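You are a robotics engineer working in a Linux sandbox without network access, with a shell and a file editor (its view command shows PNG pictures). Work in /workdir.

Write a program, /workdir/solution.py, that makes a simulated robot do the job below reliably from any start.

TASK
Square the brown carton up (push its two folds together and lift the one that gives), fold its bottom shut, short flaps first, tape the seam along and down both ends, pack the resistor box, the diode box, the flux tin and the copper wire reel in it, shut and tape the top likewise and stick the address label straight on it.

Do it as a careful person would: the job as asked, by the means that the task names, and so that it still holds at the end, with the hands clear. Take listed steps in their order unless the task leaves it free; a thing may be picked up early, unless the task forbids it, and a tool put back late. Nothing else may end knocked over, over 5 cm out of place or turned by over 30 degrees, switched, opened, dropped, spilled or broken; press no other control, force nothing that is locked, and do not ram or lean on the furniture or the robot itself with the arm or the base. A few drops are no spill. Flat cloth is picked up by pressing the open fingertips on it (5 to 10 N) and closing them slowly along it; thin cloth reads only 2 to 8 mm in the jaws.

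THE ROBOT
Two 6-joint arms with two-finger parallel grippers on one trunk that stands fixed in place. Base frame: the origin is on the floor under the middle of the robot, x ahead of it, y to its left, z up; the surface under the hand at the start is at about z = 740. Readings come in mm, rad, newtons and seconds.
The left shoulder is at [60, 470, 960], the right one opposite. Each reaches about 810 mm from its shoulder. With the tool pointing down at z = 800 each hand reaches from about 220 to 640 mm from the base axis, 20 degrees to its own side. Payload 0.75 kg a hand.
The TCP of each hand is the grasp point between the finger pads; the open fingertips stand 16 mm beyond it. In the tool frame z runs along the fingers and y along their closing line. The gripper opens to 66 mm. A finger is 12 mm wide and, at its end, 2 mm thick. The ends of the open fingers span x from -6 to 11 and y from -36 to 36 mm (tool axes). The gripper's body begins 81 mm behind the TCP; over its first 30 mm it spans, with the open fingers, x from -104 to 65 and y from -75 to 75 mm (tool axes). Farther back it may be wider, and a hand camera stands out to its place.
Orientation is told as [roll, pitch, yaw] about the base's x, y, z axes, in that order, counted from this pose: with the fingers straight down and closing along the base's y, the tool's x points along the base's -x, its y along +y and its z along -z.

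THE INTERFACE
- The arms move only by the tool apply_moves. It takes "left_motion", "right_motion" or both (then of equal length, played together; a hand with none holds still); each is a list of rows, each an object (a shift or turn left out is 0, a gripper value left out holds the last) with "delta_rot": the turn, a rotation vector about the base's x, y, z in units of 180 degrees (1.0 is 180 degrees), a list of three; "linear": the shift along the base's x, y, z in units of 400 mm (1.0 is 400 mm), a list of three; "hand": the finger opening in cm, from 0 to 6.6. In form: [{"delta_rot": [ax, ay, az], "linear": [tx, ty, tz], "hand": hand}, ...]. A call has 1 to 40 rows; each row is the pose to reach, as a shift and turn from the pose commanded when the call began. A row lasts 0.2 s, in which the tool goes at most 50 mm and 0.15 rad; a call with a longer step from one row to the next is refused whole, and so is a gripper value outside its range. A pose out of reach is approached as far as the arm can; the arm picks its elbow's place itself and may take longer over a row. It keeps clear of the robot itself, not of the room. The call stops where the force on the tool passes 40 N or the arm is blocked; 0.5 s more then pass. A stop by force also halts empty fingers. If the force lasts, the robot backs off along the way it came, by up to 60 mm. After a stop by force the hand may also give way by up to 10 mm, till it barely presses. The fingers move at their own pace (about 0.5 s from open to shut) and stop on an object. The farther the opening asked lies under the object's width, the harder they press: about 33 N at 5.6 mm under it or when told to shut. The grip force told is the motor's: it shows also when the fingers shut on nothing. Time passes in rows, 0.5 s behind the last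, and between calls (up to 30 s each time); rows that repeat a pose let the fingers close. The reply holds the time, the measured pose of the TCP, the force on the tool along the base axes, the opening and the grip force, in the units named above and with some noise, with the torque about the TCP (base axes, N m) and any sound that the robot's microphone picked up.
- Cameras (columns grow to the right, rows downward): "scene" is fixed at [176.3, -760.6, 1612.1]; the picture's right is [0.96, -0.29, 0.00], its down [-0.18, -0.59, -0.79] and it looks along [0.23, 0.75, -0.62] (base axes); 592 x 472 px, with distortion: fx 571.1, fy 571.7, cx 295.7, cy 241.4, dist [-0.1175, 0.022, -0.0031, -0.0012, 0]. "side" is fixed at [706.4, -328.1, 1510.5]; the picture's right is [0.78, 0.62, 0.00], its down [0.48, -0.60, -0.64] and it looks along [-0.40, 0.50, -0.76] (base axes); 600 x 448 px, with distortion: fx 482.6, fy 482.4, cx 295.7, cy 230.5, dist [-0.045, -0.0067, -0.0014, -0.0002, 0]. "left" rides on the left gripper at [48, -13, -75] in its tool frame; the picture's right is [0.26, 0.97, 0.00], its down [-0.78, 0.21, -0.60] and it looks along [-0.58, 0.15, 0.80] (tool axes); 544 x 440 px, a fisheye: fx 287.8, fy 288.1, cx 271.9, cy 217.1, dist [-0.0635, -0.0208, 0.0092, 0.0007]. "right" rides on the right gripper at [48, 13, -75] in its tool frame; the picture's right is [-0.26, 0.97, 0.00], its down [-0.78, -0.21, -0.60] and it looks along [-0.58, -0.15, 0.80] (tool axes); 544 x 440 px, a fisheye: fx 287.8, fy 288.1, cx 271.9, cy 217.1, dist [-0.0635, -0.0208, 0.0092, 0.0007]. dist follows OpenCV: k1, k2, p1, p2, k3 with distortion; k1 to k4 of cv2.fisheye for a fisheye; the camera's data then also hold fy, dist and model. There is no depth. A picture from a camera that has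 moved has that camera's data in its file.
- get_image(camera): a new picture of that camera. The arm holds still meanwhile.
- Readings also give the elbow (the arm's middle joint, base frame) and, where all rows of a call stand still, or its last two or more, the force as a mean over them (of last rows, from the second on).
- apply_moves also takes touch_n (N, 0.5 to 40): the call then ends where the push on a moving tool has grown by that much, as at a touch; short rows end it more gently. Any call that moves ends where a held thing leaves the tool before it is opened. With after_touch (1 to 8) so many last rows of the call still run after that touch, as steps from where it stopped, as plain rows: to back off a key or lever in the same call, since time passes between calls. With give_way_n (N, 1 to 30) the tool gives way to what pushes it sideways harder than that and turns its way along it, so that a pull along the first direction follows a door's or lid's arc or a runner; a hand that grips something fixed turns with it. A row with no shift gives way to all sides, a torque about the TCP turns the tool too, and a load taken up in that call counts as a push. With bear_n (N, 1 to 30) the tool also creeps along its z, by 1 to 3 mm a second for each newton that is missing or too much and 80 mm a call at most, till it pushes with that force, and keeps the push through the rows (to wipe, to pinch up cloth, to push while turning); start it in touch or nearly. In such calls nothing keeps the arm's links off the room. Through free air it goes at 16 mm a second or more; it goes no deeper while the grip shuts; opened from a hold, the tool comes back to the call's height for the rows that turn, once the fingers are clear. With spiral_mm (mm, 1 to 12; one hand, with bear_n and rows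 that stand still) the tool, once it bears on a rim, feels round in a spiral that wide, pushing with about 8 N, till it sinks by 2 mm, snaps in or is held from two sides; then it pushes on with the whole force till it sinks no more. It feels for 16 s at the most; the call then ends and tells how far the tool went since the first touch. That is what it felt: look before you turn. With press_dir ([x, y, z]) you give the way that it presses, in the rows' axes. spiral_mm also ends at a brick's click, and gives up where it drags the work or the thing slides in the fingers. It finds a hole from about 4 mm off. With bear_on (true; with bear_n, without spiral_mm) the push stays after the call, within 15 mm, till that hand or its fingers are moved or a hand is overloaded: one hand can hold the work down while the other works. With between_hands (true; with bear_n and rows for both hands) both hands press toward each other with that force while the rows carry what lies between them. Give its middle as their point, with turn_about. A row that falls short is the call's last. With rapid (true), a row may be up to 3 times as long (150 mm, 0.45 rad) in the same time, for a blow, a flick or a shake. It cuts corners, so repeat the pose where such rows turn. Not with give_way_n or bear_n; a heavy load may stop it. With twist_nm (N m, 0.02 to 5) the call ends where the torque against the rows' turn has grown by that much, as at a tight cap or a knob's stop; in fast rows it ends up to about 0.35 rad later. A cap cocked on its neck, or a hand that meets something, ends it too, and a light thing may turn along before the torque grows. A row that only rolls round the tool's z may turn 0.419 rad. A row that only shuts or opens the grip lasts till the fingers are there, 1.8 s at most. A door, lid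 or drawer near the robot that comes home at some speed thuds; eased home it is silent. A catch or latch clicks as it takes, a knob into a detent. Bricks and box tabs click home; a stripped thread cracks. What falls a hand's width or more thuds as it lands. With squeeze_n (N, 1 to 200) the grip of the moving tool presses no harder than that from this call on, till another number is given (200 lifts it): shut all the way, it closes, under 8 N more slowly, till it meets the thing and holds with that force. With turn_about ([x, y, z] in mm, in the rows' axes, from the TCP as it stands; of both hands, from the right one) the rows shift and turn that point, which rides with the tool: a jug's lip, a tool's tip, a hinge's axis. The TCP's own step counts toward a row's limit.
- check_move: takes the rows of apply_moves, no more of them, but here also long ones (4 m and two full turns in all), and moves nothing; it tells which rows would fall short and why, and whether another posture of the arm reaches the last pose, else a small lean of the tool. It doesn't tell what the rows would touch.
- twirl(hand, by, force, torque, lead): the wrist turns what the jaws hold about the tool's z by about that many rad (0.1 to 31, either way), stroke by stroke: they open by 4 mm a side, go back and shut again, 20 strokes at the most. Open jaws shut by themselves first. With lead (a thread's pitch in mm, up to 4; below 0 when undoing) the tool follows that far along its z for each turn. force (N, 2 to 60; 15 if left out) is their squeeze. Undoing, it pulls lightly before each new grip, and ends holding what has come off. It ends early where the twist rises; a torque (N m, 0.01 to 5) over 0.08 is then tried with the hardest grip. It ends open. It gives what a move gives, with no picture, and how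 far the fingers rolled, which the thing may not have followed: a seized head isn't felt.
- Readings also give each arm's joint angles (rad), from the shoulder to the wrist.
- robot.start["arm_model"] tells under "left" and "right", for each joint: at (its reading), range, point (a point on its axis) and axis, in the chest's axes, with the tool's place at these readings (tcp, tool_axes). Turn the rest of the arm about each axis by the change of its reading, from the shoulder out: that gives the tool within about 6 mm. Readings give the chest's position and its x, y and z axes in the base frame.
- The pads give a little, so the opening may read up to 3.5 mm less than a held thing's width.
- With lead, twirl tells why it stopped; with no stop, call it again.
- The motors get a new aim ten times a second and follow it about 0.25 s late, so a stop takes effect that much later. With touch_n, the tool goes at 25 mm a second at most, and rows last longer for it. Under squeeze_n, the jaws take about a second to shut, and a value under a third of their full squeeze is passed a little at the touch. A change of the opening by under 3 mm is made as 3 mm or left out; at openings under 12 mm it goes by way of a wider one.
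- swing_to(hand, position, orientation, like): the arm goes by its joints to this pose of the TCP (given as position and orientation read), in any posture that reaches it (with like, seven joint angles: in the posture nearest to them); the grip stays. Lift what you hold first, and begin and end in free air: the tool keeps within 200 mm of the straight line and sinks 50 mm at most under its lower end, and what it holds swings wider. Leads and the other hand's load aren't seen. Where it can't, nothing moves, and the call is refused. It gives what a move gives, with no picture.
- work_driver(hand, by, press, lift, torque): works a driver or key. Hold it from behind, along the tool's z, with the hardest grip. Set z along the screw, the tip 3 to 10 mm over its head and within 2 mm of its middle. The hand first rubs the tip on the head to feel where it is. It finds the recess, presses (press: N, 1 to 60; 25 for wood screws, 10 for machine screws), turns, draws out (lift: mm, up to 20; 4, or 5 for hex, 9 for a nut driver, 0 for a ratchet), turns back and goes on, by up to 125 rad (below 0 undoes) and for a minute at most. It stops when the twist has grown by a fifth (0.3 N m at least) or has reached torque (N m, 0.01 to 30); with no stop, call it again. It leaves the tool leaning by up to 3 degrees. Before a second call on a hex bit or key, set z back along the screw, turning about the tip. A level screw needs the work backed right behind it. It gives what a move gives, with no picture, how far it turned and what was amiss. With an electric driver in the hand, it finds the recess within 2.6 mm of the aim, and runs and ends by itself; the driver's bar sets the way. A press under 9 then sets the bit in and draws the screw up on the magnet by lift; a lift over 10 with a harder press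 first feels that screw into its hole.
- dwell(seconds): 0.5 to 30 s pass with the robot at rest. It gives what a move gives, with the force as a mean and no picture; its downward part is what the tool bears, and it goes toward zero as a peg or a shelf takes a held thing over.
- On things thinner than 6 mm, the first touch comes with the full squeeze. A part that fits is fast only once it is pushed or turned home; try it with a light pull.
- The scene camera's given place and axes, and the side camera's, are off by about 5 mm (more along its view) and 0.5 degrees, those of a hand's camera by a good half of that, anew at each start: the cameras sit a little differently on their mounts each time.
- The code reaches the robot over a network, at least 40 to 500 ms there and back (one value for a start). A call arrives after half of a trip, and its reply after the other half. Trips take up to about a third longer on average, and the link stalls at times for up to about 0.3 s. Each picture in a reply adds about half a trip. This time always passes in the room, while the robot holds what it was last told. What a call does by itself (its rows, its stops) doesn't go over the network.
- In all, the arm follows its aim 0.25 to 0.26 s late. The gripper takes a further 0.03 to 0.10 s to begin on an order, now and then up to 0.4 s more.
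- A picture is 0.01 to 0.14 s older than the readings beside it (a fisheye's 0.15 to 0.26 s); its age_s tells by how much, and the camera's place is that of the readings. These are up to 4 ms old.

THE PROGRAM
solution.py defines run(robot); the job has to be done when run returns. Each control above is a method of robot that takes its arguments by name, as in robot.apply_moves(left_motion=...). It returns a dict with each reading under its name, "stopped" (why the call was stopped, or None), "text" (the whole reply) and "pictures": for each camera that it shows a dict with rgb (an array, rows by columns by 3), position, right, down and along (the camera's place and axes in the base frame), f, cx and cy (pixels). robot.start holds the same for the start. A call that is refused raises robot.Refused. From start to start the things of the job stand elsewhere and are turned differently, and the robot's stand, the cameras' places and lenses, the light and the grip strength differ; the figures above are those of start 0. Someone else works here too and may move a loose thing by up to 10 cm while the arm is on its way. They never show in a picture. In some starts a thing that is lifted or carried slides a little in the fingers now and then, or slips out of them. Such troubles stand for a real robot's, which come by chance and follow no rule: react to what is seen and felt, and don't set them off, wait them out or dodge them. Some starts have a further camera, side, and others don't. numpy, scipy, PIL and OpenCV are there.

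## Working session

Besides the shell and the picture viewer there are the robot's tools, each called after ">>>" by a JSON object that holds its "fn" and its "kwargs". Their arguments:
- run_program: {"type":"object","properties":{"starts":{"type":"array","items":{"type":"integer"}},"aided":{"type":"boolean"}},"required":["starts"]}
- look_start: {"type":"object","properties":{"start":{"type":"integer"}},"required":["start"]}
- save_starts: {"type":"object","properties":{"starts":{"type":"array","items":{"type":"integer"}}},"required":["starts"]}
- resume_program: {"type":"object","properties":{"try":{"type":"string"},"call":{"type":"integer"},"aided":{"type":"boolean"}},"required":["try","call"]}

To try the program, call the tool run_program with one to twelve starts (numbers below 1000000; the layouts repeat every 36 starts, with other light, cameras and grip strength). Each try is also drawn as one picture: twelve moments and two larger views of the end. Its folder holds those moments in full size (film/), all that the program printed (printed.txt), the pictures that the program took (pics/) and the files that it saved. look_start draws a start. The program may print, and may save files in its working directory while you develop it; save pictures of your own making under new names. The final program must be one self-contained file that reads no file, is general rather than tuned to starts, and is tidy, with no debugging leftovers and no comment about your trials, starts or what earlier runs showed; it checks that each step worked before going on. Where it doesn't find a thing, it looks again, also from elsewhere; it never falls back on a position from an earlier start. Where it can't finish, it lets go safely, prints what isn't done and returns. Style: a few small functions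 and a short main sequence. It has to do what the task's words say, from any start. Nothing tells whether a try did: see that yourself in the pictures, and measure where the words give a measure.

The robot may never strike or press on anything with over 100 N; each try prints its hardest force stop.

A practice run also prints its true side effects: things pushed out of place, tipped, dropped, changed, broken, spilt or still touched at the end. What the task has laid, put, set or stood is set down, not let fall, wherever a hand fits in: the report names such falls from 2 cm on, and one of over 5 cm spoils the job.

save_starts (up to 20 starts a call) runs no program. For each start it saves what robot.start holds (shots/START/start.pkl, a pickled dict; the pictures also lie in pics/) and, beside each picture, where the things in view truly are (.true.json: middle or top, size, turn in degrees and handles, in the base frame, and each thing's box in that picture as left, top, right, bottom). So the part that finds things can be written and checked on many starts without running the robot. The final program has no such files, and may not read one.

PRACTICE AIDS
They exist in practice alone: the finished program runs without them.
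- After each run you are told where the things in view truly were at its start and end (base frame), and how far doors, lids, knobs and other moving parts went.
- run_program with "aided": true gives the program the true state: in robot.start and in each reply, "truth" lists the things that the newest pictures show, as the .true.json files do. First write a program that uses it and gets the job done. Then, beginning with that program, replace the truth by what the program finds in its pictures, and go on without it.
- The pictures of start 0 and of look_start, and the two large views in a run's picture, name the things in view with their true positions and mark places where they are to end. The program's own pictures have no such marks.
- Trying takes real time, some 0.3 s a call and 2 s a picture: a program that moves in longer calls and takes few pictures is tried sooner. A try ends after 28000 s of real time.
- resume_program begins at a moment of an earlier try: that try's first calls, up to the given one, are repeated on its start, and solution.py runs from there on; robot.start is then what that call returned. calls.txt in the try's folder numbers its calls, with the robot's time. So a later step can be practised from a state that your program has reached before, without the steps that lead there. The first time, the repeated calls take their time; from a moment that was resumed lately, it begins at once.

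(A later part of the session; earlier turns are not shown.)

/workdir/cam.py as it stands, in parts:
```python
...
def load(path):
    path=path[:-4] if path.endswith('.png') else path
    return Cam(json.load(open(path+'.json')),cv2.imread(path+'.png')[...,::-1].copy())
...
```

```bash
cd /workdir/src; sed -n 1,380p p4_steps.py
```

```text
# ---------------------------------------------------------------- steps that check themselves

def require(condition, complaint):
    if not condition:
        raise Setback(complaint)


def withdraw(g):
    """Put the tape gun back if it is held, let go of all else and lift both hands clear."""
    for act in (put_gun_back, release, release):
        try:
            act(g)
        except Setback as why:
            print(f'while letting go: {why}')


def release(g):
    g.seen = g.survey = None
    g.holding.clear()
    for arm in g.arms.values():
        arm.anchor()
        arm.weight = 0
        if arm.gauge()(arm.q) < 10:
            arm.grip(min(OPEN, arm.width() + 15))
            p, R = arm.goal
            arm.go((p - 35 * R[:, 2] + 5 * Z, R), (p - 50 * R[:, 2] + 60 * Z, R), mm=10)


def step(name, tries=3):
    """Make a function a step of the job, which is begun afresh after a setback."""
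    def decorate(act):
        def attempt(g, *arguments):
            for _ in range(tries):
                try:
                    return act(g, *arguments)
                except Setback as why:
                    print(f'{name.format(*arguments)}: {why}')
                    withdraw(g)
            raise Unfinished(name.format(*arguments))
        return attempt
    return decorate


@step('calibrate the arms')
def calibrate(g):
    views = []
    for hand, poses in CALIBRATION.items():
        for pose in poses:
            g.travel({hand: (vec(*pose[:3]), aim(*pose[3:]))}, OPEN)
            views.append(photograph(g.arms[hand]))
        g.blind[hand] = blind_spots(views[-len(poses):])
    errors, share = fit_errors(views)
    require(share > 0.25, 'the pictures do not agree')
    for arm, error in zip(g.arms.values(), errors):
        arm.offsets, arm.mount = np.split(error, 2)
        arm.anchor()


# ---------------------------------------------------------------- the goods

def grasp(good, heading, tilt):
    """The pose that takes a good from above, across its width, toward its far end."""
    length, width, height = good.shape['size']
    ahead = turn(Z, heading) @ ((length - width) / 3 + 5, 0, height / 2 - 14)
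    return at(good.p + ahead, aim(heading, tilt))


def best_grasp(g, hand, name, good):
    """The clearance and the heading and tilt of the grasp that has the most room."""
    length, width, _ = good.shape['size']
    blocks = [block_of(g.known[other]) for other in g.known if other != name] + g.blocks

    def room(heading, tilt):
        pose = grasp(good, heading, tilt)
        reach = min(leeway(inverse(hand, raised(pose, dz))) for dz in (0, 110))
        return min(clearance(hand_balls(pose, min(OPEN, width + 18)), blocks), 12, 100 * reach - 4)

    headings = good.yaw + np.arange(0, 360, 180 if length > width else 15)
    ways = [(room(*way), *way) for way in itertools.product(headings, (12, 20, 28, 36))]
    return max(ways, key=lambda way: way[0] - abs(way[2] - 20) / 8)


def pick(g, arm, name):
    """Lift a good, after a last look from just above it. Returns the tilt that it is held at."""
    for _ in range(3):
        before = g.known[name]
        _, heading, tilt = best_grasp(g, arm.hand, name, before)
        g.travel({arm.hand: raised(grasp(before, heading, tilt), 110)}, OPEN)
        good = find_good(g, name, arm)
        swung = (good.yaw - before.yaw + 90) % 180 - 90
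        if norm(good.p - before.p) < 15 and abs(swung) < 12:
            break
    else:
        raise Setback('it does not stay in its place')
    pose, width = grasp(good, heading + swung, tilt), good.shape['size'][1]
    g.survey = None
    arm.go(raised(pose, 40), width=min(OPEN, width + 18), exact=True)
    arm.go(pose, mm=12, exact=True)
    arm.grip(0)
    require(abs(arm.width() - width) < 6, 'it is not in the fingers')
    arm.go(raised(pose, 110))
    return tilt


def set_down(arm, pose, above):
    arm.travel(raised(pose, above))
    arm.go(raised(pose, 45), exact=True)
    arm.go(raised(pose, 1), mm=8, hold=1)
    arm.grip(min(OPEN, arm.width() + 11), hold=3)
    arm.go(raised(pose, 40), mm=10)
    arm.go(raised(pose, above))


def flat_spot(g):
    """Where the flat carton is opened: as far left as the tape gun leaves room for a finger."""
    return Place((368, min(g.gun.p[1] - 280, 305), 745), 0)


def in_the_way(g, points):
    """Whether any of the points lies where the carton or the finger at its right fold will be."""
    x, y = (points - flat_spot(g).point(0, -185, 0))[:, :2].T
    return np.any((y > -12) | (points[:, 1] > 58) | (abs(x) < 24) & (y > -66))


def parking_spot(g, name, bare):
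    """The nearest free spot on the right that the left hand can take a good from, or None."""
    good = g.known[name]
    others = [block_of(g.known[other]) for other in g.known if other != name]
    spots = [Place((x, y, good.p[2]), yaw, **good.shape) for x in range(270, 520, 8)
             for y in range(-150, 40, 8) for yaw in (-90, -60, -120)]
    for spot in sorted(spots, key=lambda spot: norm(spot.p - good.p * (1, 0, 1) + 60 * Y)):
        rim = outline(spot, 5)
        if (bare(rim) and not in_the_way(g, rim) and clearance(np.c_[rim, np.zeros(len(rim))], others) > 3
                and best_grasp(g, LEFT, name, spot)[0] > 3):
            return spot


@step('move the {} out of the way')
def park(g, name):
    """Returns False if there is no room for the good as yet."""
    good = find_good(g, name)
    if not in_the_way(g, outline(good, 0)) and best_grasp(g, LEFT, name, good)[0] > 0:
        return True
    spot = parking_spot(g, name, bare_table(g))
    if spot is None:
        return False
    hand = max(HANDS, key=lambda hand: min(best_grasp(g, hand, name, place)[0] for place in (good, spot)))
    pick(g, g.arms[hand], name)
    set_down(g.arms[hand], grasp(spot, *best_grasp(g, hand, name, spot)[1:]), 110)
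    g.known[name] = spot
    require(norm(find_good(g, name, g.arms[hand]).p - spot.p) < 15, 'it is not where it was put')
    return True


def clear_table(g):
    """Park the goods that are in the way, coming back to those that found no room at first."""
    find_gun(g)
    find_label(g)
    for name in GOODS:
        find_good(g, name)
    waiting = list(GOODS)
    for _ in range(2):
        waiting = [name for name in waiting if not park(g, name)]


# ---------------------------------------------------------------- squaring up

def drag(g, flat, goal):
    """Slide the flat carton under the left hand's pressing fingertips."""
    way = goal.p - flat.p
    g.travel({LEFT: flat.pose((0, 0, 110), aim(0, 0))}, OPEN)
    g.left.go(flat.pose((0, 0, 22), aim(0, 0)), exact=True)
    g.left.go(flat.pose((0, 0, 3), aim(0, 0)), push=(0, 0, -10), mm=5, hold=1)
    g.left.go(goal.pose((0, 0, 3), aim(0, 0)), push=way * 4 / max(norm(way), 20) - 10 * Z, mm=8, rad=0.04, hold=1)
    g.left.shift(z=100, push=(0, 0, 0))
    g.carton = goal.shifted(**flat.shape)


def lay_ready(g):
    for _ in range(5):
        flat, goal = find_carton(g), flat_spot(g)
        x, y, _ = goal.local(flat.p)
        if abs(x) < 14 and abs(y) < 8 and abs(flat.yaw) < 5:
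            return flat
        drag(g, flat, goal)
    raise Setback('the flat carton does not slide into place')


def fold_cage(floor, hand, y, z, tilt=30, heading=85, grip=11):
    """Fingertips, a little apart, one over the other against a fold of the flat carton."""
    if hand == LEFT:
        return floor.pose((0, y, z), aim(-90, tilt - 2, -90), vec(3, -5, 16))
    return floor.pose((0, y, z), aim(heading, tilt, 90), vec(3, grip, 16))


def press_folds(g, floor, lift, shear, force, left_z=0, left_tilt=30):
    """Push the two folds together along their diagonal, with the right one lifted."""
    diagonal = norm(vec(220 + 150 * cos(shear), 150 * sin(shear)))
    span = np.sqrt(diagonal ** 2 - lift ** 2)
    along = floor.R @ (0, -span, lift) * force / diagonal
    g.left.push, g.right.push = along * (1, 1, 0), -along * (1, 1, 0.5)
    g.go({LEFT: fold_cage(floor, LEFT, span - 185, left_z, left_tilt),
          RIGHT: fold_cage(floor, RIGHT, -184, 8 + lift)}, mm=8, hold=1)
    return norm(g.left.tip() - g.right.tip())


def pop(g, floor):
    """Cage both folds, lift the right one a little and push till the carton gives."""
    def cages(out, left_z, right_z):
        return {LEFT: fold_cage(floor, LEFT, 185 + out, left_z), RIGHT: fold_cage(floor, RIGHT, -185 - out, right_z)}

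    g.travel(cages(15, 110, 110))
    g.go(cages(12, 25, 25), width={LEFT: 6, RIGHT: 18}, exact=True)
    g.left.push = g.right.push = -3 * Z
    g.go(cages(8, -2, 6), mm=6, hold=1)
    g.left.push, g.right.push = floor.R @ (0, -5, -3), floor.R @ (0, 5, -3)
    g.go(cages(-2, -2, 6), mm=4, hold=1)
    flat_span = norm(g.left.tip() - g.right.tip())
    for force in range(6, 25, 3):
        if press_folds(g, floor, 22, 2, force) < flat_span - 7:
            return
    raise Setback('neither fold gives')


def overfold(g, floor):
    """Lead the right fold over the top to the creases' stop and ease it back."""
    for lift, shear, force, tilt in ((45, 18, 8, 30), (75, 30, 6, 30), (108, 47, 4, 30), (130, 62, 3, 30),
                                     (143, 75, 3, 38), (145, 87, 3, 47)):
        press_folds(g, floor, lift, shear, force, 4, tilt)

    def arc(shear, up=0):
        return fold_cage(floor, RIGHT, -182 - 150 * cos(shear), 150 * sin(shear) - 2 + up,
                         np.interp(shear, (90, 135), (30, 46)), np.interp(shear, (90, 135), (85, 68)),
                         np.interp(shear, (110, 135), (11, 4.5)))

    g.right.go(arc(90), push=(0, 2, -10), hold=1)
    p, R = g.left.goal
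    g.left.go((p + (0, 30, 30), R), (p + (0, 75, 200), R), push=(0, 0, 0))
    for shear in (100, 110, 120, 128, 135, 138):
        g.right.go(arc(shear), push=(0, 3, np.interp(shear, (100, 135), (-10, -4))), mm=8)
    g.right.go(*[arc(shear, up) for shear, up in ((125, 6), (110, 9), (100, 10), (90, 12), (82, 12))],
               push=(0, 0, 0), mm=6)
    g.right.shift(-10, -30, 40)


@step('square the carton up')
def square_up(g):
    flat = lay_ready(g)
    floor = flat.shifted(z=TABLE - flat.p[2])
    pop(g, floor)
    g.carton = floor.shifted(12, -54, 79, shear=85)
    overfold(g, floor)
    require(find_carton(g).shape['shear'] > 72, 'it has sprung back')


def stand_up(g, grip, slant, goal, swivel):
    """Take the upper flap that points at the robot and stand the carton up by it, at the goal."""
    box = g.carton
    jaws = turn(Z, slant) @ np.array([Y, Z, X]).T

    def pose(pitch, along, round_by, lift=15):
        middle = box.p + (goal.p - box.p) * along
        middle[2] = TABLE + lift + (box.p[2] - TABLE) * cos(pitch) + (goal.p[2] - TABLE) * sin(pitch)
        place = Place(middle, box.yaw + (goal.yaw + swivel - box.yaw) * round_by)
        return place.pose(turn(Y, pitch) @ (grip + 6 * (1 - along) * Z),
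                          turn(Y, pitch) @ jaws @ turn(X, 15 * (1 - round_by)))

    p, R = pose(0, 0, 0, 0)
    before = p - 68 * turn(Z, box.yaw + slant) @ X, R
    g.travel({LEFT: raised(before, 45)}, 60)
    g.left.go(before, exact=True)
    g.left.go((p, R), mm=12, exact=True)
    g.left.grip(0)
    require(g.left.width() > 1, 'the flap is not in the fingers')
    g.left.go(*[pose(*way) for way in ((0, 0, 0), (20, 0.15, 0), (40, 0.4, 0.05), (60, 0.7, 0.25), (75, 0.9, 0.5),
                                       (85, 1, 0.75), (90, 1, 1))], mm=15, exact=True)
    g.left.go(pose(90, 1, 1, -2), mm=5, hold=1)
    g.carton = goal


# ---------------------------------------------------------------- folding the flaps

def on_flap(box, flap, angle, off, R, radius, aside=0):
    """The tip at a radius from a flap's hinge and a distance off its outer face."""
    outward, reach, height = HINGES[flap]
    point = (outward * (reach - radius * sin(angle) + off * cos(angle)) + aside * abs(np.cross(Z, outward))
             + Z * (height + radius * cos(angle) + off * sin(angle)))
    return box.pose(point, R)


def fold(g, station, start, end, width):
    """Push flaps from one angle to another; station(angle, off) gives the hands' poses."""
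    g.travel(raised(station(start, 45), 60), width)
    g.go(station(start, 45), station(start, 25), exact=True)
    g.go(*[station(angle, 5) for angle in np.linspace(start, end, 7)], mm=8, hold=10)
    g.go(station(70, 10), station(45, 10), mm=8)
    g.go(raised(station(30, 35), 50))


def expect(g, **flaps):
    g.carton = g.carton.shifted(**flaps)


def clamp(g):
    """Hold the standing carton by its right long flap."""
    pose = beside(g.carton, RIGHT).pose((-30, -77, 96), aim(0, 48))
    g.right.travel(raised(pose, 70), 50)
    g.right.go(raised(pose, 45), exact=True)
    g.right.go(pose, mm=12, exact=True)
    g.right.grip(0)
    require(g.right.width() > 1, 'the flap is not in the fingers')
    g.holding.add(RIGHT)


def unclamp(g, arm):
    arm.grip(40)
    arm.shift(z=80)
    g.holding.discard(arm.hand)


def crease(g, flap):
    """Straddle a short flap and its wall and squeeze, so that the flap stays down."""
    box, end = g.carton, HINGES[flap][0][0]

    def pose(inward, z):
        return box.pose((end * (109.5 - inward), -22, 47 + z), aim(-90, 10))

    g.travel({LEFT: pose(12, 100)}, OPEN)
    g.left.go(pose(12, 55), exact=True)
    g.left.go(pose(8, 10), pose(3, -27), mm=10, hold=1)
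    with contextlib.suppress(Setback):
        g.left.grip(10, hold=5)
    g.wait(5)
    g.left.go(pose(3, -27), width=OPEN, hold=3)
    g.left.go(pose(8, 0), pose(10, 25), mm=5)
    g.left.go(pose(10, 100))
    expect(g, **{flap: 94})


@step('stand the carton on its top flaps')
def stand_on_top(g):
    find_carton(g)
    stand_up(g, vec(-100, -25, 77), 15, carton_at((390, 186, 866), 32, shear=85), 90)
    g.holding.add(LEFT)


@step('push the short bottom flaps in', tries=1)
def push_shorts_singly(g):
    """The open tube would shear, so one hand holds a long flap while the other pushes."""
    box = beside(find_carton(g), LEFT)
    fold(g, lambda angle, off: {RIGHT: on_flap(box, 'near', angle, off, aim(20, 50), 58, 50)}, 0, 92, 0)
    expect(g, near=50)
    clamp(g)
    unclamp(g, g.left)
    box = beside(find_carton(g), RIGHT)
    fold(g, lambda angle, off: {LEFT: on_flap(box, 'far', angle, off, aim(-90, 20), 58, -48)}, 0, 92, 0)
    expect(g, far=50)
    find_carton(g)
    crease(g, 'far')
    unclamp(g, g.right)


def push_shorts(g, box):
    def station(angle, off):
        radius = np.interp(angle, (0, 60, 100), (62, 58, 48))
        return {LEFT: on_flap(box, 'far', angle, off, aim(0, -10), radius),
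                RIGHT: on_flap(box, 'near', angle, off, aim(28, 60), radius)}

    fold(g, station, min(box.shape['near'], box.shape['far']), 95, 0)
    expect(g, near=max(52, box.shape['near']), far=max(52, box.shape['far']))


@step('fold the short flaps', tries=4)
def fold_shorts(g):
    box = find_carton(g)
    if min(box.shape['near'], box.shape['far']) < 35:
        push_shorts(g, box)
    for flap in ('far', 'near'):
```

```bash
cd /workdir/src; sed -n 380,720p p4_steps.py
```

```text
    for flap in ('far', 'near'):
        if find_carton(g).shape[flap] < 87:
            crease(g, flap)
    box = find_carton(g)
    require(min(box.shape['near'], box.shape['far']) > 85, 'they spring back')


@step('fold the long flaps')
def fold_longs(g):
    box = find_carton(g)

    def station(angle, off):
        radius = np.interp(angle, (0, 90), (62, 46))
        return {LEFT: on_flap(box, 'left', angle, off, aim(-90, 28), radius, -45),
                RIGHT: on_flap(box, 'right', angle, off, aim(62, 62), radius, -45)}

    fold(g, station, min(box.shape['left'], box.shape['right']), 93, 60)
    expect(g, left=50, right=50)
    box = find_carton(g)
    require(min(box.shape['left'], box.shape['right']) > 42, 'they spring back')


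# ---------------------------------------------------------------- moving the carton about

def on_wall(hand, box, roll, lean, inward):
    """Both fingertips on a long wall, their line rolled in it, the tool leaning up off its normal."""
    R = turn(Y, roll) @ aim(-90 * SIDE[hand], 90 - lean)
    return box.pose((0, SIDE[hand] * (79 - inward + 5.5 * sin(lean)), 0), R, vec(3.5, 0, 16))


def squeeze(g, box, force):
    g.left.push, g.right.push = -force * box.R[:, 1], force * box.R[:, 1]


def sidestep(box, y, yaw):
    """The carton moved square to its long walls till its middle is at y, and turned."""
    way = turn(Z, (box.yaw + yaw) / 2) @ Y
    return Place(box.p + way * (y - box.p[1]) / way[1], yaw, **box.shape)


def shove(g, box, goal):
    """Push the carton to the right by its left wall."""
    def pose(place, inward):
        return raised(on_wall(LEFT, place, 0, 50, inward), 10)

    g.travel({LEFT: raised(pose(box, -35), 90)}, OPEN)
    g.left.go(pose(box, -20), exact=True)
    g.left.go(pose(box, 0), pose(goal, 0), mm=7, hold=1)
    g.left.go(pose(goal, -25), raised(pose(goal, -40), 90), mm=15)
    g.carton = goal


def steer(g, box, goal):
    """Lead the carton between both hands."""
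    def station(place, inward, up=10):
        return raised({LEFT: on_wall(LEFT, place, 15, 50, inward),
                       RIGHT: on_wall(RIGHT, place, -place.yaw, 50, inward)}, up)

    g.travel(station(box, -35, 100), OPEN)
    g.go(station(box, -20), exact=True)
    squeeze(g, box, 3)
    g.go(station(box, 1), station(goal, 1), mm=6, rad=0.04, hold=1)
    squeeze(g, box, 0)
    g.go(station(goal, -25), station(goal, -45, 110), mm=15)
    g.carton = goal


def sweep(g, box, goal, wall, side):
    """Push the carton to one side by a wall at that y, reaching down from above."""
    def pose(place, back, z):
        R = aim(-90, -8 if side > 0 else 20)
        return place.pose((0, wall - side * back, z), R, vec(9 if side > 0 else -2, 0, 16))

    g.travel({LEFT: pose(box, 30, 150)}, OPEN)
    g.left.go(pose(box, 22, 70), exact=True)
    g.left.go(pose(box, 16, 28), pose(box, 0, 28), pose(goal, 0, 28), mm=9, hold=1)
    g.left.go(pose(goal, 22, 40), pose(goal, 30, 150), mm=15)
    g.carton = goal


@step('set the carton straight', tries=4)
def line_up(g):
    box = find_carton(g)
    if box.p[1] > 215:
        shove(g, box, sidestep(box, 195, box.yaw))
        box = find_carton(g)
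    if abs(box.p[1] - 186) > 10 or abs(box.yaw - 35) > 4:
        steer(g, box, sidestep(box, 186, 35))
        box = find_carton(g)
    require(abs(box.p[1] - 186) < 14 and abs(box.yaw - 35) < 6, 'it does not follow')


@step('tip the carton over')
def tip_over(g):
    """Pinch the carton by its long walls and roll it onto an end wall, its open top to the robot."""
    box = find_carton(g)
    if abs(box.yaw) > 6:
        steer(g, box, sidestep(box, 200, 0))
    box = find_carton(g).shifted(-20, 0, 14)
    keys = np.array([(*box.p, box.yaw, 0), (*box.p + 20 * Z, box.yaw, 0), (410, 200, 962, 0, 10),
                     (410, 200, 962, 0, 75), (410, 200, 910, 0, 90), (410, 200, 872, 0, 90)])

    def station(key, inward, up=0):
        return {hand: on_wall(hand, Place(key[:3] + up * Z, key[3]), key[4], 5 - key[4] / 18, inward)
                for hand in HANDS}

    g.travel(station(keys[0], -30))
    g.go(station(keys[0], -12), width={LEFT: OPEN, RIGHT: 0}, hold=2, exact=True)
    squeeze(g, box, 8)
    g.go(station(keys[0], 3), mm=4, hold=2)
    g.go(*[station(a + (b - a) * t, 3) for a, b in zip(keys, keys[1:]) for t in (1 / 3, 2 / 3, 1)],
         mm=8, rad=0.06, hold=1)
    squeeze(g, box, 0)
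    g.carton = carton_at((396, 200, 854), 0, lie='on end', closed=True)
    g.go(station(keys[-1], -15), mm=4)
    g.go(station(keys[-1], -60, 160))
    find_carton(g)


@step('stand the carton on its bottom')
def stand_on_bottom(g):
    find_carton(g)
    stand_up(g, vec(-96, 0, 112), 10, carton_at((385, 182, 792.5), 32, closed=True), 0)
    unclamp(g, g.left)
    find_carton(g)


# ---------------------------------------------------------------- packing

@step('open the long flaps wide')
def splay(g):
    box = find_carton(g)

    def station(angle, off):
        return {LEFT: on_flap(box, 'left', angle, -off, aim(0, -10), 56),
                RIGHT: on_flap(box, 'right', angle, -off, aim(5, 45), 56)}

    start = max(box.shape['left'], box.shape['right'])
    g.travel(raised(station(start, 28), 70), 0)
    g.go(raised(station(start, 28), 35), exact=True)
    g.go(station(start, 25), *[station(angle, 3) for angle in np.linspace(start, -100, 11)], mm=6, hold=10)
    g.go(station(-70, 8), station(-50, 8), raised(station(-40, 20), 70), mm=10)
    expect(g, left=-50, right=-50)
    box = find_carton(g)
    require(max(box.shape['left'], box.shape['right']) < -40, 'they spring back')


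@step('move the open carton')
def haul(g, y):
    box = find_carton(g)
    side = np.sign(y - box.p[1])
    sweep(g, box, sidestep(box, y, 28), 75 * side, side)
    require(abs(find_carton(g).p[1] - y) < 15, 'it does not follow')


# Each good's corner of the carton: toward its far end and toward its left wall.
SLOTS = dict(zip(GOODS, ((-1, -1), (1, -1), (-1, 1), (1, 1))))


@step('pack the {}')
def pack(g, name):
    length, width, height = GOODS[name]
    end, side = SLOTS[name]
    box = find_carton(g)
    pick(g, g.left, name)
    tip = 34 * end, side * (76 - length / 2 + (length - width) / 3), 748 + height - 14 - box.p[2]
    set_down(g.left, box.pose(tip, turn(Y, -10 * end) @ aim(90 * side - 12 * (side > 0), 20)), 190)
    del g.known[name]
    expect(g)


def pack_all(g):
    splay(g)
    haul(g, flat_spot(g).p[1] + 15)
    for name in GOODS:
        pack(g, name)
    haul(g, 184)


# ---------------------------------------------------------------- taping

def hold_down(g, box):
    """Press both long flaps shut with the right hand's open fingertips."""
    pose = box.pose((-20, 0, 55), aim(25, 45), vec(7, 0, 16))
    g.travel({RIGHT: raised(pose, 80)}, 62)
    g.right.go(raised(pose, 55), exact=True)
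    g.right.go(raised(pose, 2), mm=8)
    g.right.go(raised(pose, -3), push=(0, 0, -14), hold=3)
    g.holding.add(RIGHT)
    expect(g, left=90, right=90)


def take_gun(g):
    """Grip the handle, raise the gun on its nose and let it swing in the jaws till it hangs down."""
    gun, arm = find_gun(g), g.left
    g.gun_home = g.gun_home or gun
    g.travel({LEFT: gun.pose((-88, -39, 160), aim(0, 0))}, 45)
    arm.go(gun.pose((-88, -19, 21), aim(0, 0)), exact=True)
    arm.go(gun.pose((-88, -19, -17), aim(0, 0)), mm=10, exact=True)
    arm.grip(0)
    require(17 < arm.width() < 27, 'the handle is not in the fingers')
    arm.weight = 3
    arm.go(*[gun.pose(vec(138, -19, -29) + turn(Y, angle) @ (-226, 0, 28), aim(0, np.interp(angle, (10, 50), (0, 20))),
                      np.zeros(3)) for angle in (10, 20, 30, 40, 50, 60, 68)], mm=15)
    arm.weight, g.grip = 4.5, hanging(88)
    arm.go((vec(480, 500, 1100), aim(-15, 20)), (vec(440, 400, 1190), aim(-55, 35)), mm=20)
    tilt = 56
    for _ in range(3):
        arm.go((vec(440, 400, 1200), aim(-55, tilt)), mm=20, hold=2)
        arm.go((vec(470, 380, 1190), aim(-63, tilt - 24)), mm=20, exact=True)
        angle = find_gun_in_hand(g)[0]
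        if angle > 117:
            return
        tilt += min(122 - angle, 12)
    raise Setback('the tape gun does not swing round')


def put_gun_back(g):
    """Set the gun on its nose and lay it down where it was first taken from."""
    arm, home = g.left, g.gun_home
    if g.grip is None or arm.width() < 15:
        g.grip = None
        return
    angle, roller = g.grip
    reach = gun_axes(angle).T @ roller

    def pose(slope, up=0):
        tcp = vec(160, -51, up - 29) + turn(Y, slope) @ (vec(-11, 0, 29) - reach)
        return home.pose(tcp, aim(0, (angle - 78) * (slope / 78) ** 1.5), np.zeros(3))

    arm.shift(z=max(1, 1000 - arm.tip(roller)[2]), push=(0, 0, 0))
    arm.go((vec(440, 400, 1190), aim(-45, angle - 87)), pose(78, 100), pose(78, 25), mm=20, exact=True)
    arm.weight = 1
    arm.go(*[pose(slope) for slope in (78, 65, 50, 35, 20, 10, 0)], mm=8, hold=1)
    arm.weight, g.grip = 0, None
    arm.grip(45)
    arm.shift(0, -10, 150)


def roll_tape(g, box):
    """One pass: up the far wall, along the seam and down the near wall, then cut."""
    arm, top = g.left, box.shifted(z=55)

    def roll(*points, **options):
        """Points are the roller's x and z from the middle of the top, and the gun's lean."""
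        angle, roller = g.grip
        upright = np.array([-Z, X, -Y]).T @ gun_axes(angle).T
        g.sounds = ''
        arm.go(*[top.pose((x, 0, z), turn(Y, lean) @ upright, roller) for x, z, lean in points], **options)
        return g.sounds.count('rip')

    arm.lever = g.grip[1]
    roll((140, 40, 8), (142, -45, 17), mm=20, exact=True)
    find_gun_in_hand(g)
    laid = roll((85, -45, 17), mm=5, hold=2)
    laid += roll((85, 0, 17), (85, 20, 17), (80, 22, 17), (68, 16, 17), mm=3.5, hold=1)
    laid += roll((68, 11, 15), push=(0, 0, -9), mm=4, hold=3)
    laid += roll((35, 11, 10), mm=5, hold=1)
    require(laid >= 4, 'the tape does not catch')
    side = top.pose((-20, -60, 0), aim(55, 48))
    g.right.shift(z=25, push=(0, 0, 0))
    g.right.go(raised(side, 25), width=20, exact=True)
    g.right.go(raised(side, 2), mm=6)
    g.right.go(raised(side, -3), push=(0, 0, -16), hold=3)
    roll((-40, 11, -5), (-112, 11, -18), mm=5, hold=1)
    roll((-122, 16, -30), (-138, 8, -56), push=(0, 0, 0), mm=5, hold=1)
    roll((-138, -3, -56), exact=True)
    find_gun_in_hand(g)
    roll((-100, -3, -56), mm=4, hold=2)
    roll((-100, -48, -56), mm=4, hold=2)
    roll((-105, -48, -38), mm=4, rad=0.04, hold=2)
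    roll((-150, -45, -38), mm=5, hold=1)
    roll((-165, 45, -35), mm=8, hold=1)
    arm.lever = TIP


@step('tape the seam')
def tape(g):
    line_up(g)
    hold_down(g, g.carton)
    box = find_carton(g)
    take_gun(g)
    roll_tape(g, box)
    g.right.shift(0, -30, 60, push=(0, 0, 0))
    g.holding.clear()
    g.right.travel(REST[RIGHT])
    put_gun_back(g)
    require(is_taped(g), 'the tape does not cover the seam and both ends')


def shut(g):
    fold_shorts(g)
    fold_longs(g)
    tape(g)


# ---------------------------------------------------------------- the label

def label_pose(label, x=0, y=0, z=0):
    """The right hand's flat pinch on the free end of a label."""
    return label.pose((x - 42, y - 15, z), turn(Y, 20) @ aim(50, 90, -90))


def take_label(g):
    g.survey = None
    label, arm = find_label(g), g.right
    g.travel({})
    arm.swing(label_pose(label, -45, -45, 120), -1)
    arm.go(label_pose(label, -35, -40, 15), width=24, exact=True)
    arm.go(label_pose(label, -20, -24, 3), mm=6, exact=True)
    arm.go(label_pose(label), mm=5, exact=True)
    arm.grip(0)
    arm.go(*[label_pose(label, x, 0, z) for x, z in ((-5, 8), (-12, 25), (-25, 50), (-40, 90), (-40, 130))], mm=6)
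    g.holding.add(RIGHT)


def lay_label(g, spot):
    def finger(x, z):
        return spot.pose((x, 0, z), aim(-80, 10))

    g.right.go(label_pose(spot, 12, 0, 100), label_pose(spot, 12, 0, 70), exact=True)
    g.right.go(*[label_pose(spot, x, 0, z) for x, z in ((12, 55), (8, 40), (4, 25), (1, 12), (0, 8))], mm=4, hold=1)
    g.left.travel(finger(25, 100), 40)
    g.left.go(finger(25, 25), exact=True)
    g.left.go(finger(25, -2), push=(0, 0, -8), mm=5, hold=3)
    g.right.grip(12)
    g.right.go(label_pose(spot, -25, -30, 8), mm=4)
    g.right.go(label_pose(spot, -60, -90, 60), label_pose(spot, -60, -120, 140))
    g.holding.clear()
    g.left.go(finger(25, 15), finger(-35, 15), push=(0, 0, 0))
    g.left.go(finger(-35, -2), push=(0, 0, -8), mm=5, hold=3)
    g.left.go(finger(-35, 100), push=(0, 0, 0))
    g.right.swing(REST[RIGHT], 1)


@step('stick the label on')
def stick_label(g):
    box = find_carton(g)
    box = find_carton(g)
    take_label(g)
    lay_label(g, box.shifted(0, -32, 54))
```

```bash
cd /workdir; cat tr.py; python3 - <<'E'
import pickle,json
d=pickle.load(open('runs/084_start13/cal.pkl','rb'))
T=d[21][4]
for t in T:
    s=json.dumps(t)
    if any(k in t['name'] for k in('carton','gun','label','resistor','flux','reel','feeder')): print(s[:2600]);print()
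    else: print(t['name'])
E
grep -n "def \(cart\|things\|parts\|thing\)" -A22 lab.py | head -90
```

```text
import json,glob,pickle,numpy as np
def truth(s):
    d={}
    for f in glob.glob(f'/workdir/shots/{s}/pics/*.true.json'):
        for t in json.load(open(f))['things']:
            d[t['name']]=t
    return d
def start(s): return pickle.load(open(f'/workdir/shots/{s}/start.pkl','rb'))
{"name": "resistor box", "centre": [296.0, 14.0, 755.0], "size": [84.0, 50.0, 30.0], "yaw": 74.0, "tilt": 0, "foot_top_z": [740.0, 770.0]}

{"name": "brown carton inside", "top": [395.0, 345.0, 818.0], "size": [208.0, 138.0], "yaw": -90.0}

diode box
{"name": "flux tin", "centre": [406.0, -80.0, 753.0], "size": [51.0, 51.0, 26.0], "yaw": -90.0, "tilt": 0, "foot_top_z": [740.0, 766.0]}

{"name": "copper wire reel", "centre": [320.0, -96.0, 756.0], "size": [52.0, 52.0, 32.0], "yaw": -90.0, "tilt": 0, "foot_top_z": [740.0, 772.0]}

{"name": "address label", "centre": [545.0, -25.0, 815.0], "size": [76.0, 114.0, 0.0], "yaw": -90.0, "tilt": 0, "foot_top_z": [814.0, 816.0]}

{"name": "brown carton back bottom flap", "centre": [351.0, 195.0, 751.0], "handles": [[321.0, 160.0, 751.0]], "moves": "turns", "axis": [0.0, -1.0, 0.0], "pivot": [389.0, 195.0, 751.0], "now": 0.0, "shut_open": [90.0, 0.0]}

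{"name": "brown carton right bottom flap", "centre": [355.0, 160.0, 744.0], "handles": [[325.0, 184.0, 744.0]], "moves": "turns", "axis": [0.0, 1.0, -0.03], "pivot": [393.0, 160.0, 744.0], "now": -0.0, "shut_open": [90.0, 0.0]}

{"name": "brown carton back wall", "centre": [440.0, 195.0, 751.0], "moves": "turns", "axis": [-1.0, 0.0, 0.0], "pivot": [440.0, 85.0, 749.0], "now": 178.0, "shut_open": [90.0, 0.0]}

green banana plug
red banana plug
{"name": "brown carton right wall", "centre": [440.0, 160.0, 744.0], "moves": "turns", "axis": [-1.0, 0.0, 0.0], "pivot": [440.0, 235.0, 743.0], "now": 2.0, "shut_open": [90.0, 0.0]}

black banana plug
{"name": "brown carton front bottom flap", "centre": [351.0, 345.0, 742.0], "handles": [[321.0, 381.0, 742.0]], "moves": "turns", "axis": [0.0, 1.0, 0.0], "pivot": [389.0, 345.0, 742.0], "now": 0.0, "shut_open": [90.0, 0.0]}

yellow banana plug
{"name": "brown carton left bottom flap", "centre": [355.0, 380.0, 748.0], "handles": [[325.0, 356.0, 749.0]], "moves": "turns", "axis": [0.0, -1.0, 0.03], "pivot": [393.0, 380.0, 748.0], "now": 0.0, "shut_open": [90.0, 0.0]}
```

View /workdir/v/lay.png

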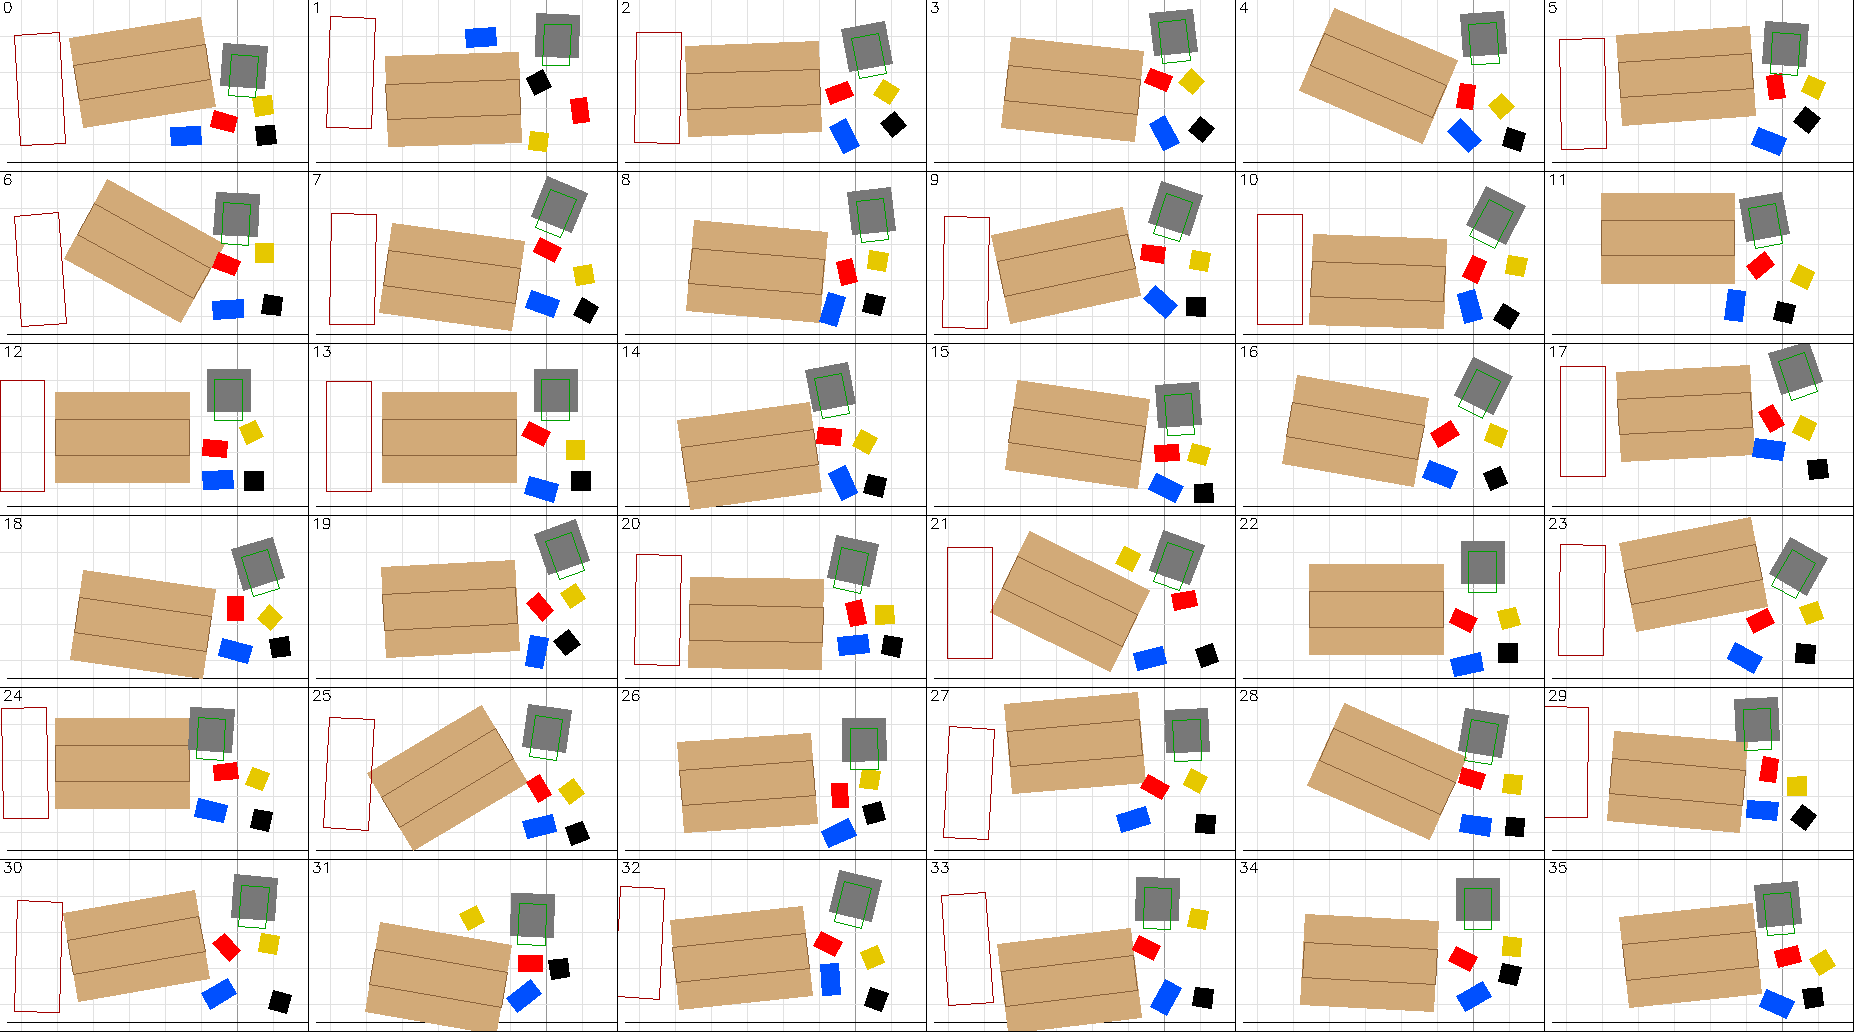

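```bash
cd /workdir; grep -n "^def \|^class \|^    def " lab.py work.py | cut -c1-110 | awk -F: '{printf "%s:%s %s | ", $1,$2,$3}' | cut -c1-3500; echo; grep -n "pivot" lab.py work.py | cut -c1-260 | head -20
```

```text
lab.py:7 def V(*a) | lab.py:8 def rot(axis,deg) | lab.py:9 def aim(az,tilt,spin=0) | lab.py:12 def Rz(a) | lab.py:13 def Ry(a) | lab.py:14 def rv(R) | lab.py:15 def mix(a,b,t) | lab.py:16 def tip(p,R) | lab.py:19 def chain(h,q) | lab.py:23 def fk(h,q) | lab.py:24 def ik(h,p,R,near=None) | lab.py:32 def margin(h,p,R,near=None) | lab.py:34 def gravity(h,q) | lab.py:40 class Arm | lab.py:41     def __init__(s,bot,h) | lab.py:43     def reading(s) | lab.py:44     def joints(s) | lab.py:45     def pose(s) | lab.py:48     def tip(s) | lab.py:49     def force(s) | lab.py:50     def width(s) | lab.py:51     def adopt(s) | lab.py:52     def order(s,pose) | lab.py:58     def error(s) | lab.py:59     def learn(s) | lab.py:67 def steps(a,b,mm,rad) | lab.py:68 class Bot | lab.py:69     def __init__(s,robot) | lab.py:71     def move(s,paths,grip={},mm=30,rad=.11,hold=0,**kw) | lab.py:93     def settle(s,*hs,tol=1.5,n=4) | lab.py:99     def go(s,h,*way,w=None,fix=False,**kw) | lab.py:103     def swing(s,goals,grip={},**kw) | lab.py:107     def anchor(s,h,push=np.zeros(3)) | lab.py:110     def jump(s,h,pose,side) | lab.py:113     def by(s,h,d,**kw) | lab.py:114     def grip(s,h,w,**kw) | lab.py:115     def pic(s,*cs) | lab.py:117     def dwell(s,t) | lab.py:118     def st(s,tag='',hands=(L,Rt),things=None) | lab.py:128     def truth(s,name) | lab.py:129     def keep(s) | lab.py:130 def lab13(robot) | lab.py:137 def snap(g,h,name) | lab.py:144 def gunst(g,tag='') | lab.py:148 def gunrel(g) | lab.py:154 def gunst(g,tag='') | lab.py:158 def takegun(g,x0=358,y0=532,rel=90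) | lab.py:164 def gunpose(rel,p,lean=0,az=0) | lab.py:168 def at(p,R,local) | lab.py:169 def frame(g) | lab.py:178 def see(g,*cams) | lab.py:182 def hold13(robot,load=4.5) | lab.py:185 def gunsay(g,tag,c,W) | lab.py:189 def spheres(h,q,extra=np.zeros((0,4))) | lab.py:194 def clearance(S,boxes,others) | lab.py:197 def route(h,qa,qb,boxes,others,extra=np.zeros((0,4))) | lab.py:199     def free(q) | lab.py:200     def cost(K) | lab.py:210 def travel(g,h,pose,w=None,extra=np.zeros((0,4)),**kw) | work.py:1 def box(g,side=0) | work.py:6 def stand_path(c,yaw,to,az,beta=15,pitch=15) | work.py:13 def standup(g,to,az) | work.py:18 def push_pose(c,W,h,s,y,R) | work.py:19     def P(al,off=5) | work.py:22 def short_pose(c,W,al,off=5) | work.py:27 def long_pose(c,W,al,off=5,x=-45) | work.py:32 def up(P,dz) | work.py:33 def fold(g,Q,A,hands=(L,Rt),w=60) | work.py:38 def vice_pose(c,W,dz=0) | work.py:39 def vice(g,c,W) | work.py:41 def crease_pose(c,W,s,inn,z) | work.py:42 def crease(g,c,W,s,meanwhile=None,w=10) | work.py:48 def shorts(g,c,W) | work.py:53 def hold_pose(c,W,z,x=-20,az=35,tilt=52) | work.py:54 def hold(g,c,W,F=14,**k) | work.py:57 def take(g,x0=358,y0=532,tilt=74) | work.py:63 def gunsay(g,tag,c,W,pic=True) | work.py:68 def tape(g,c,W,part=9) | work.py:82 def pinch_pose(h,c,az,phi,tau,inn=0) | work.py:86 def one(P) | work.py:87 def azof(W) | work.py:88 def steer_pose(c,az,inn,dz=0) | work.py:89 def squeeze(g,az,F) | work.py:90 def steer(g,c,W,to,az1) | work.py:95 def tip_path(h,c,az,to,inn=3) | work.py:100 def tipover(g,c,W,to=(410,200)) | work.py:107 def right_path(c,yaw,to,az,beta=10,pitch=15) | work.py:115 def upright(g,c,yaw,to,az) | work.py:119 def splay_pose(c,W,al,off=3) | work.py:124 def splay(g,c,W,top=100) | work.py:131 def lay_pose(rel,e,t,dz=0,spot=V(596,499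,740)) | work.py:133 def putback(g) | work.py:138 def box2(g) | work.py:142 def pick_pose(h,p,yaw,size) | work.py:149 def 
```

```bash
cd /workdir; sed -n 118,182p lab.py | cut -c1-330; sed -n 1,5p work.py | cut -c1-400; sed -n 138,141p work.py | cut -c1-400; ls runs/083_start13 runs/081_start13; python3 - <<'E'
import glob,json
f=sorted(glob.glob('/workdir/runs/081_start13/pics/*.json'))
print(len(f),f[:3],f[-3:])
E
```

```text
    def st(s,tag='',hands=(L,Rt),things=None):
        o=f"{tag} t{s.last['t']:.0f}"; I=lambda v:','.join('%d'%round(x) for x in v)
        for h in hands: a=s.arm[h]; o+=f" |{h[0]} {I(a.tip())} e{I(a.error()[0])} F{I(a.force())} w{a.width():.0f}"
        o+=' |'
        for t in sorted(s.last.get('truth',[]),key=lambda t:t['name']):
            n=t['name']
            if 'flap' in n and abs(t['now'])>=1: o+=' '+''.join(w[0] for w in n.split()[2:4])+'%d'%t['now']
            elif 'left wall' in n or 'right wall' in n: o+=' %sw%d@'%(n[13],t['now'])+I(t['centre'])
            elif n=='brown carton' or things and things in n: o+=f" [{n[-6:]} {I(t.get('centre',t.get('top')))} y{t.get('yaw')} t{t.get('tilt')}]"
        print(o)
    def truth(s,name): return next((t for t in s.last['truth'] if t['name'].endswith(name)),None)
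    def keep(s): pickle.dump(s.log,open('log.pkl','wb'))
def lab13(robot):
    g=Bot(robot); g.l.off=np.radians([1.91,0.95,-0.3,-4.03,-1.8,2.12]); g.rt.off=np.radians([0.34,0.65,0.3,-2.65,0.33,-4.77])
    for h in (L,Rt): g.anchor(h)
    return g
CAMP={L:V(48,-13,-75),Rt:V(48,13,-75)}
CAMR={L:np.array([[0.26,0.97,0],[-0.78,0.21,-0.60],[-0.58,0.15,0.80]]).T,Rt:np.array([[-0.26,0.97,0],[-0.78,-0.21,-0.60],[-0.58,-0.15,0.80]]).T}
MOUNT={L:V(-2.1,-.2,-4.9),Rt:V(-.4,-.8,.5)}
def snap(g,h,name):
    "picture of a hand camera with the corrected pose"
    import cv2
    g.pic(h); d=dict(g.last['pictures'][h]); rgb=d.pop('rgb'); a=g.arm[h]; (p,R),(p1,R1)=a.reading(),a.pose(); T=R1@R.T
    d['position']=p1+T@(V(*d['position'])-p)+R1@MOUNT[h]
    for k in ('right','down','along'): d[k]=T@V(*d[k])
    cv2.imwrite(name+'.png',rgb[...,::-1]); json.dump({k:(np.array(v).tolist() if k!='truth' else 0) for k,v in d.items()},open(name+'.json','w'))
def gunst(g,tag=''):
    t=g.truth('tape gun'); p,R=g.l.pose()
    if t is None: print(tag,'no gun'); return
    print(tag,'t%.0f'%g.last['t'],'tcp',p.round(),'F',g.l.force().round(),'T',V(*g.last['left_wrist_torque']),'w%.1f f%.0f'%(g.l.width(),g.last['left_finger_force']),'gun c',((V(*t['centre'])-p)@R).round(),'h',((V(*t['handles'][0])-p)@R).round(),t['yaw'],t['tilt'])
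def gunrel(g):
    "roller centre and gun axes (u,v,w columns) in the tool frame, from truth"
    t=g.truth('tape gun'); p,R=g.l.pose(); c=(V(*t['centre'])-p)@R; h=(V(*t['handles'][0])-p)@R; d=c-h
    a=np.arctan2(d[2],-d[0]); b=np.arcsin(d[1]/np.linalg.norm(d))-np.arctan2(17,93)
    G=rot(Y,np.degrees(a))@R0@rot(Z,np.degrees(b))
    return c+G@V(142.5,-51.5,0),G,np.degrees(a),np.degrees(b)
def gunst(g,tag=''):
    if g.truth('tape gun') is None: print(tag,'no gun'); return
    r,G,a,b=gunrel(g); p,R=g.l.pose(); I=lambda v:','.join('%d'%round(x) for x in v)
    print(tag,'t%.0f'%g.last['t'],'roller',I(p+R@r),'rel',I(r),'a%.0f b%.0f'%(a,b),'e',I(g.l.error()[0]),'F',I(g.l.force()),'T',I(100*V(*g.last['left_wrist_torque'])),'w%.1f f%.0f'%(g.l.width(),g.last['left_finger_force']))
def takegun(g,x0=358,y0=532,rel=90):
    R=aim(0,0)
    g.go(L,tip((x0,y0,860),R),w=45); g.go(L,tip((x0,y0,790),R),fix=True); g.go(L,tip((x0,y0,752),R),mm=10,fix=True)
    g.grip(L,0); g.l.push=V(0,0,3); c=V(596,y0,740); d=V(x0,y0,768)-c
    g.go(L,*[(c+rot(Y,a)@d,aim(0,t)) for a,t in ((10,0),(20,15),(30,30),(40,rel-40),(50,rel-50),(60,rel-60),(68,rel-68))],mm=15); g.l.push=V(0,0,4.5)
    g.by(L,(-20,0,40),mm=10,hold=1); gunst(g,'taken')
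def gunpose(rel,p,lean=0,az=0):
    "tool pose that puts the roller at p, the gun leaning back (toward its blade) by lean; trailing side toward +y turned by az"
    W=rot(Z,az)@rot(X,-lean)@np.array([[0,0,1],[0,1,0],[-1,0,0.]]); R=W@rel[1].T
    return V(*p)-R@rel[0],R
def at(p,R,local): return V(*p)-R@V(*local),R
def frame(g):
    "carton centre and axes (columns: toward top flaps, toward left wall, third) from truth"
    seen={}
    for c in ('side','scene',None):
        seen.update({t['name']:t for t in g.last.get('truth',[])})
        if 'brown carton left wall' in seen and 'brown carton right wall' in seen or c is None: break
        g.pic(c)
    l,r=seen['brown carton left wall'],seen['brown carton right wall']; u=V(*l['centre'])-V(*r['centre']); u/=np.linalg.norm(u); a=-V(*l['axis'])
    return (V(*l['centre'])+V(*r['centre']))/2,np.array([a,u,np.cross(a,u)]).T
def see(g,*cams):
    d={}
    for c in cams: g.pic(c); d.update({t['name'].replace('brown carton ',''):t for t in g.last['truth']})
    return d
def hold13(robot,load=4.5):
def box(g,side=0):
    c,A=frame(g); u=A[:,1]*np.sign(A[:,1]@V(1,.5,0)); a=np.degrees(np.arctan2(u[1],u[0])); W=rot(Z,a); t=g.truth('brown carton')
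    if side: d=(V(*t['centre'])-c)@W; c=c+W@V(d[0]*side*np.sign(d[1]),side*(abs(d[1])-77),0)
    return c,W
PARK={L:tip((330,400,1060),aim(-30,15)),Rt:tip((300,-80,1020),aim(60,45))}
def box2(g):
    t=g.truth('brown carton'); b=g.truth('back wall'); i=g.truth('carton inside'); a=(t['yaw']+90)%180-90
    c=(V(*t['centre'])+V(*b['centre']))/2 if b else V(*i['top'][:2],t['centre'][2]); return c,rot(Z,a)
GOODS={'resistor box':(84,50,30),'diode box':(66,44,28),'flux tin':(51,51,26),'copper wire reel':(52,52,32)}
runs/081_start13:
calls.txt
film
film.png
left0.json
left0.png
pics
printed.txt
right0.json
right0.png
right1.json
right1.png
solution.py

runs/083_start13:
calls.txt
film
film.png
pics
printed.txt
solution.py
27 ['/workdir/runs/081_start13/pics/569_side.json', '/workdir/runs/081_start13/pics/582_side.json', '/workdir/runs/081_start13/pics/597_side.json'] ['/workdir/runs/081_start13/pics/647_side.json', '/workdir/runs/081_start13/pics/648_scene.json', '/workdir/runs/081_start13/pics/649_right.json']
```

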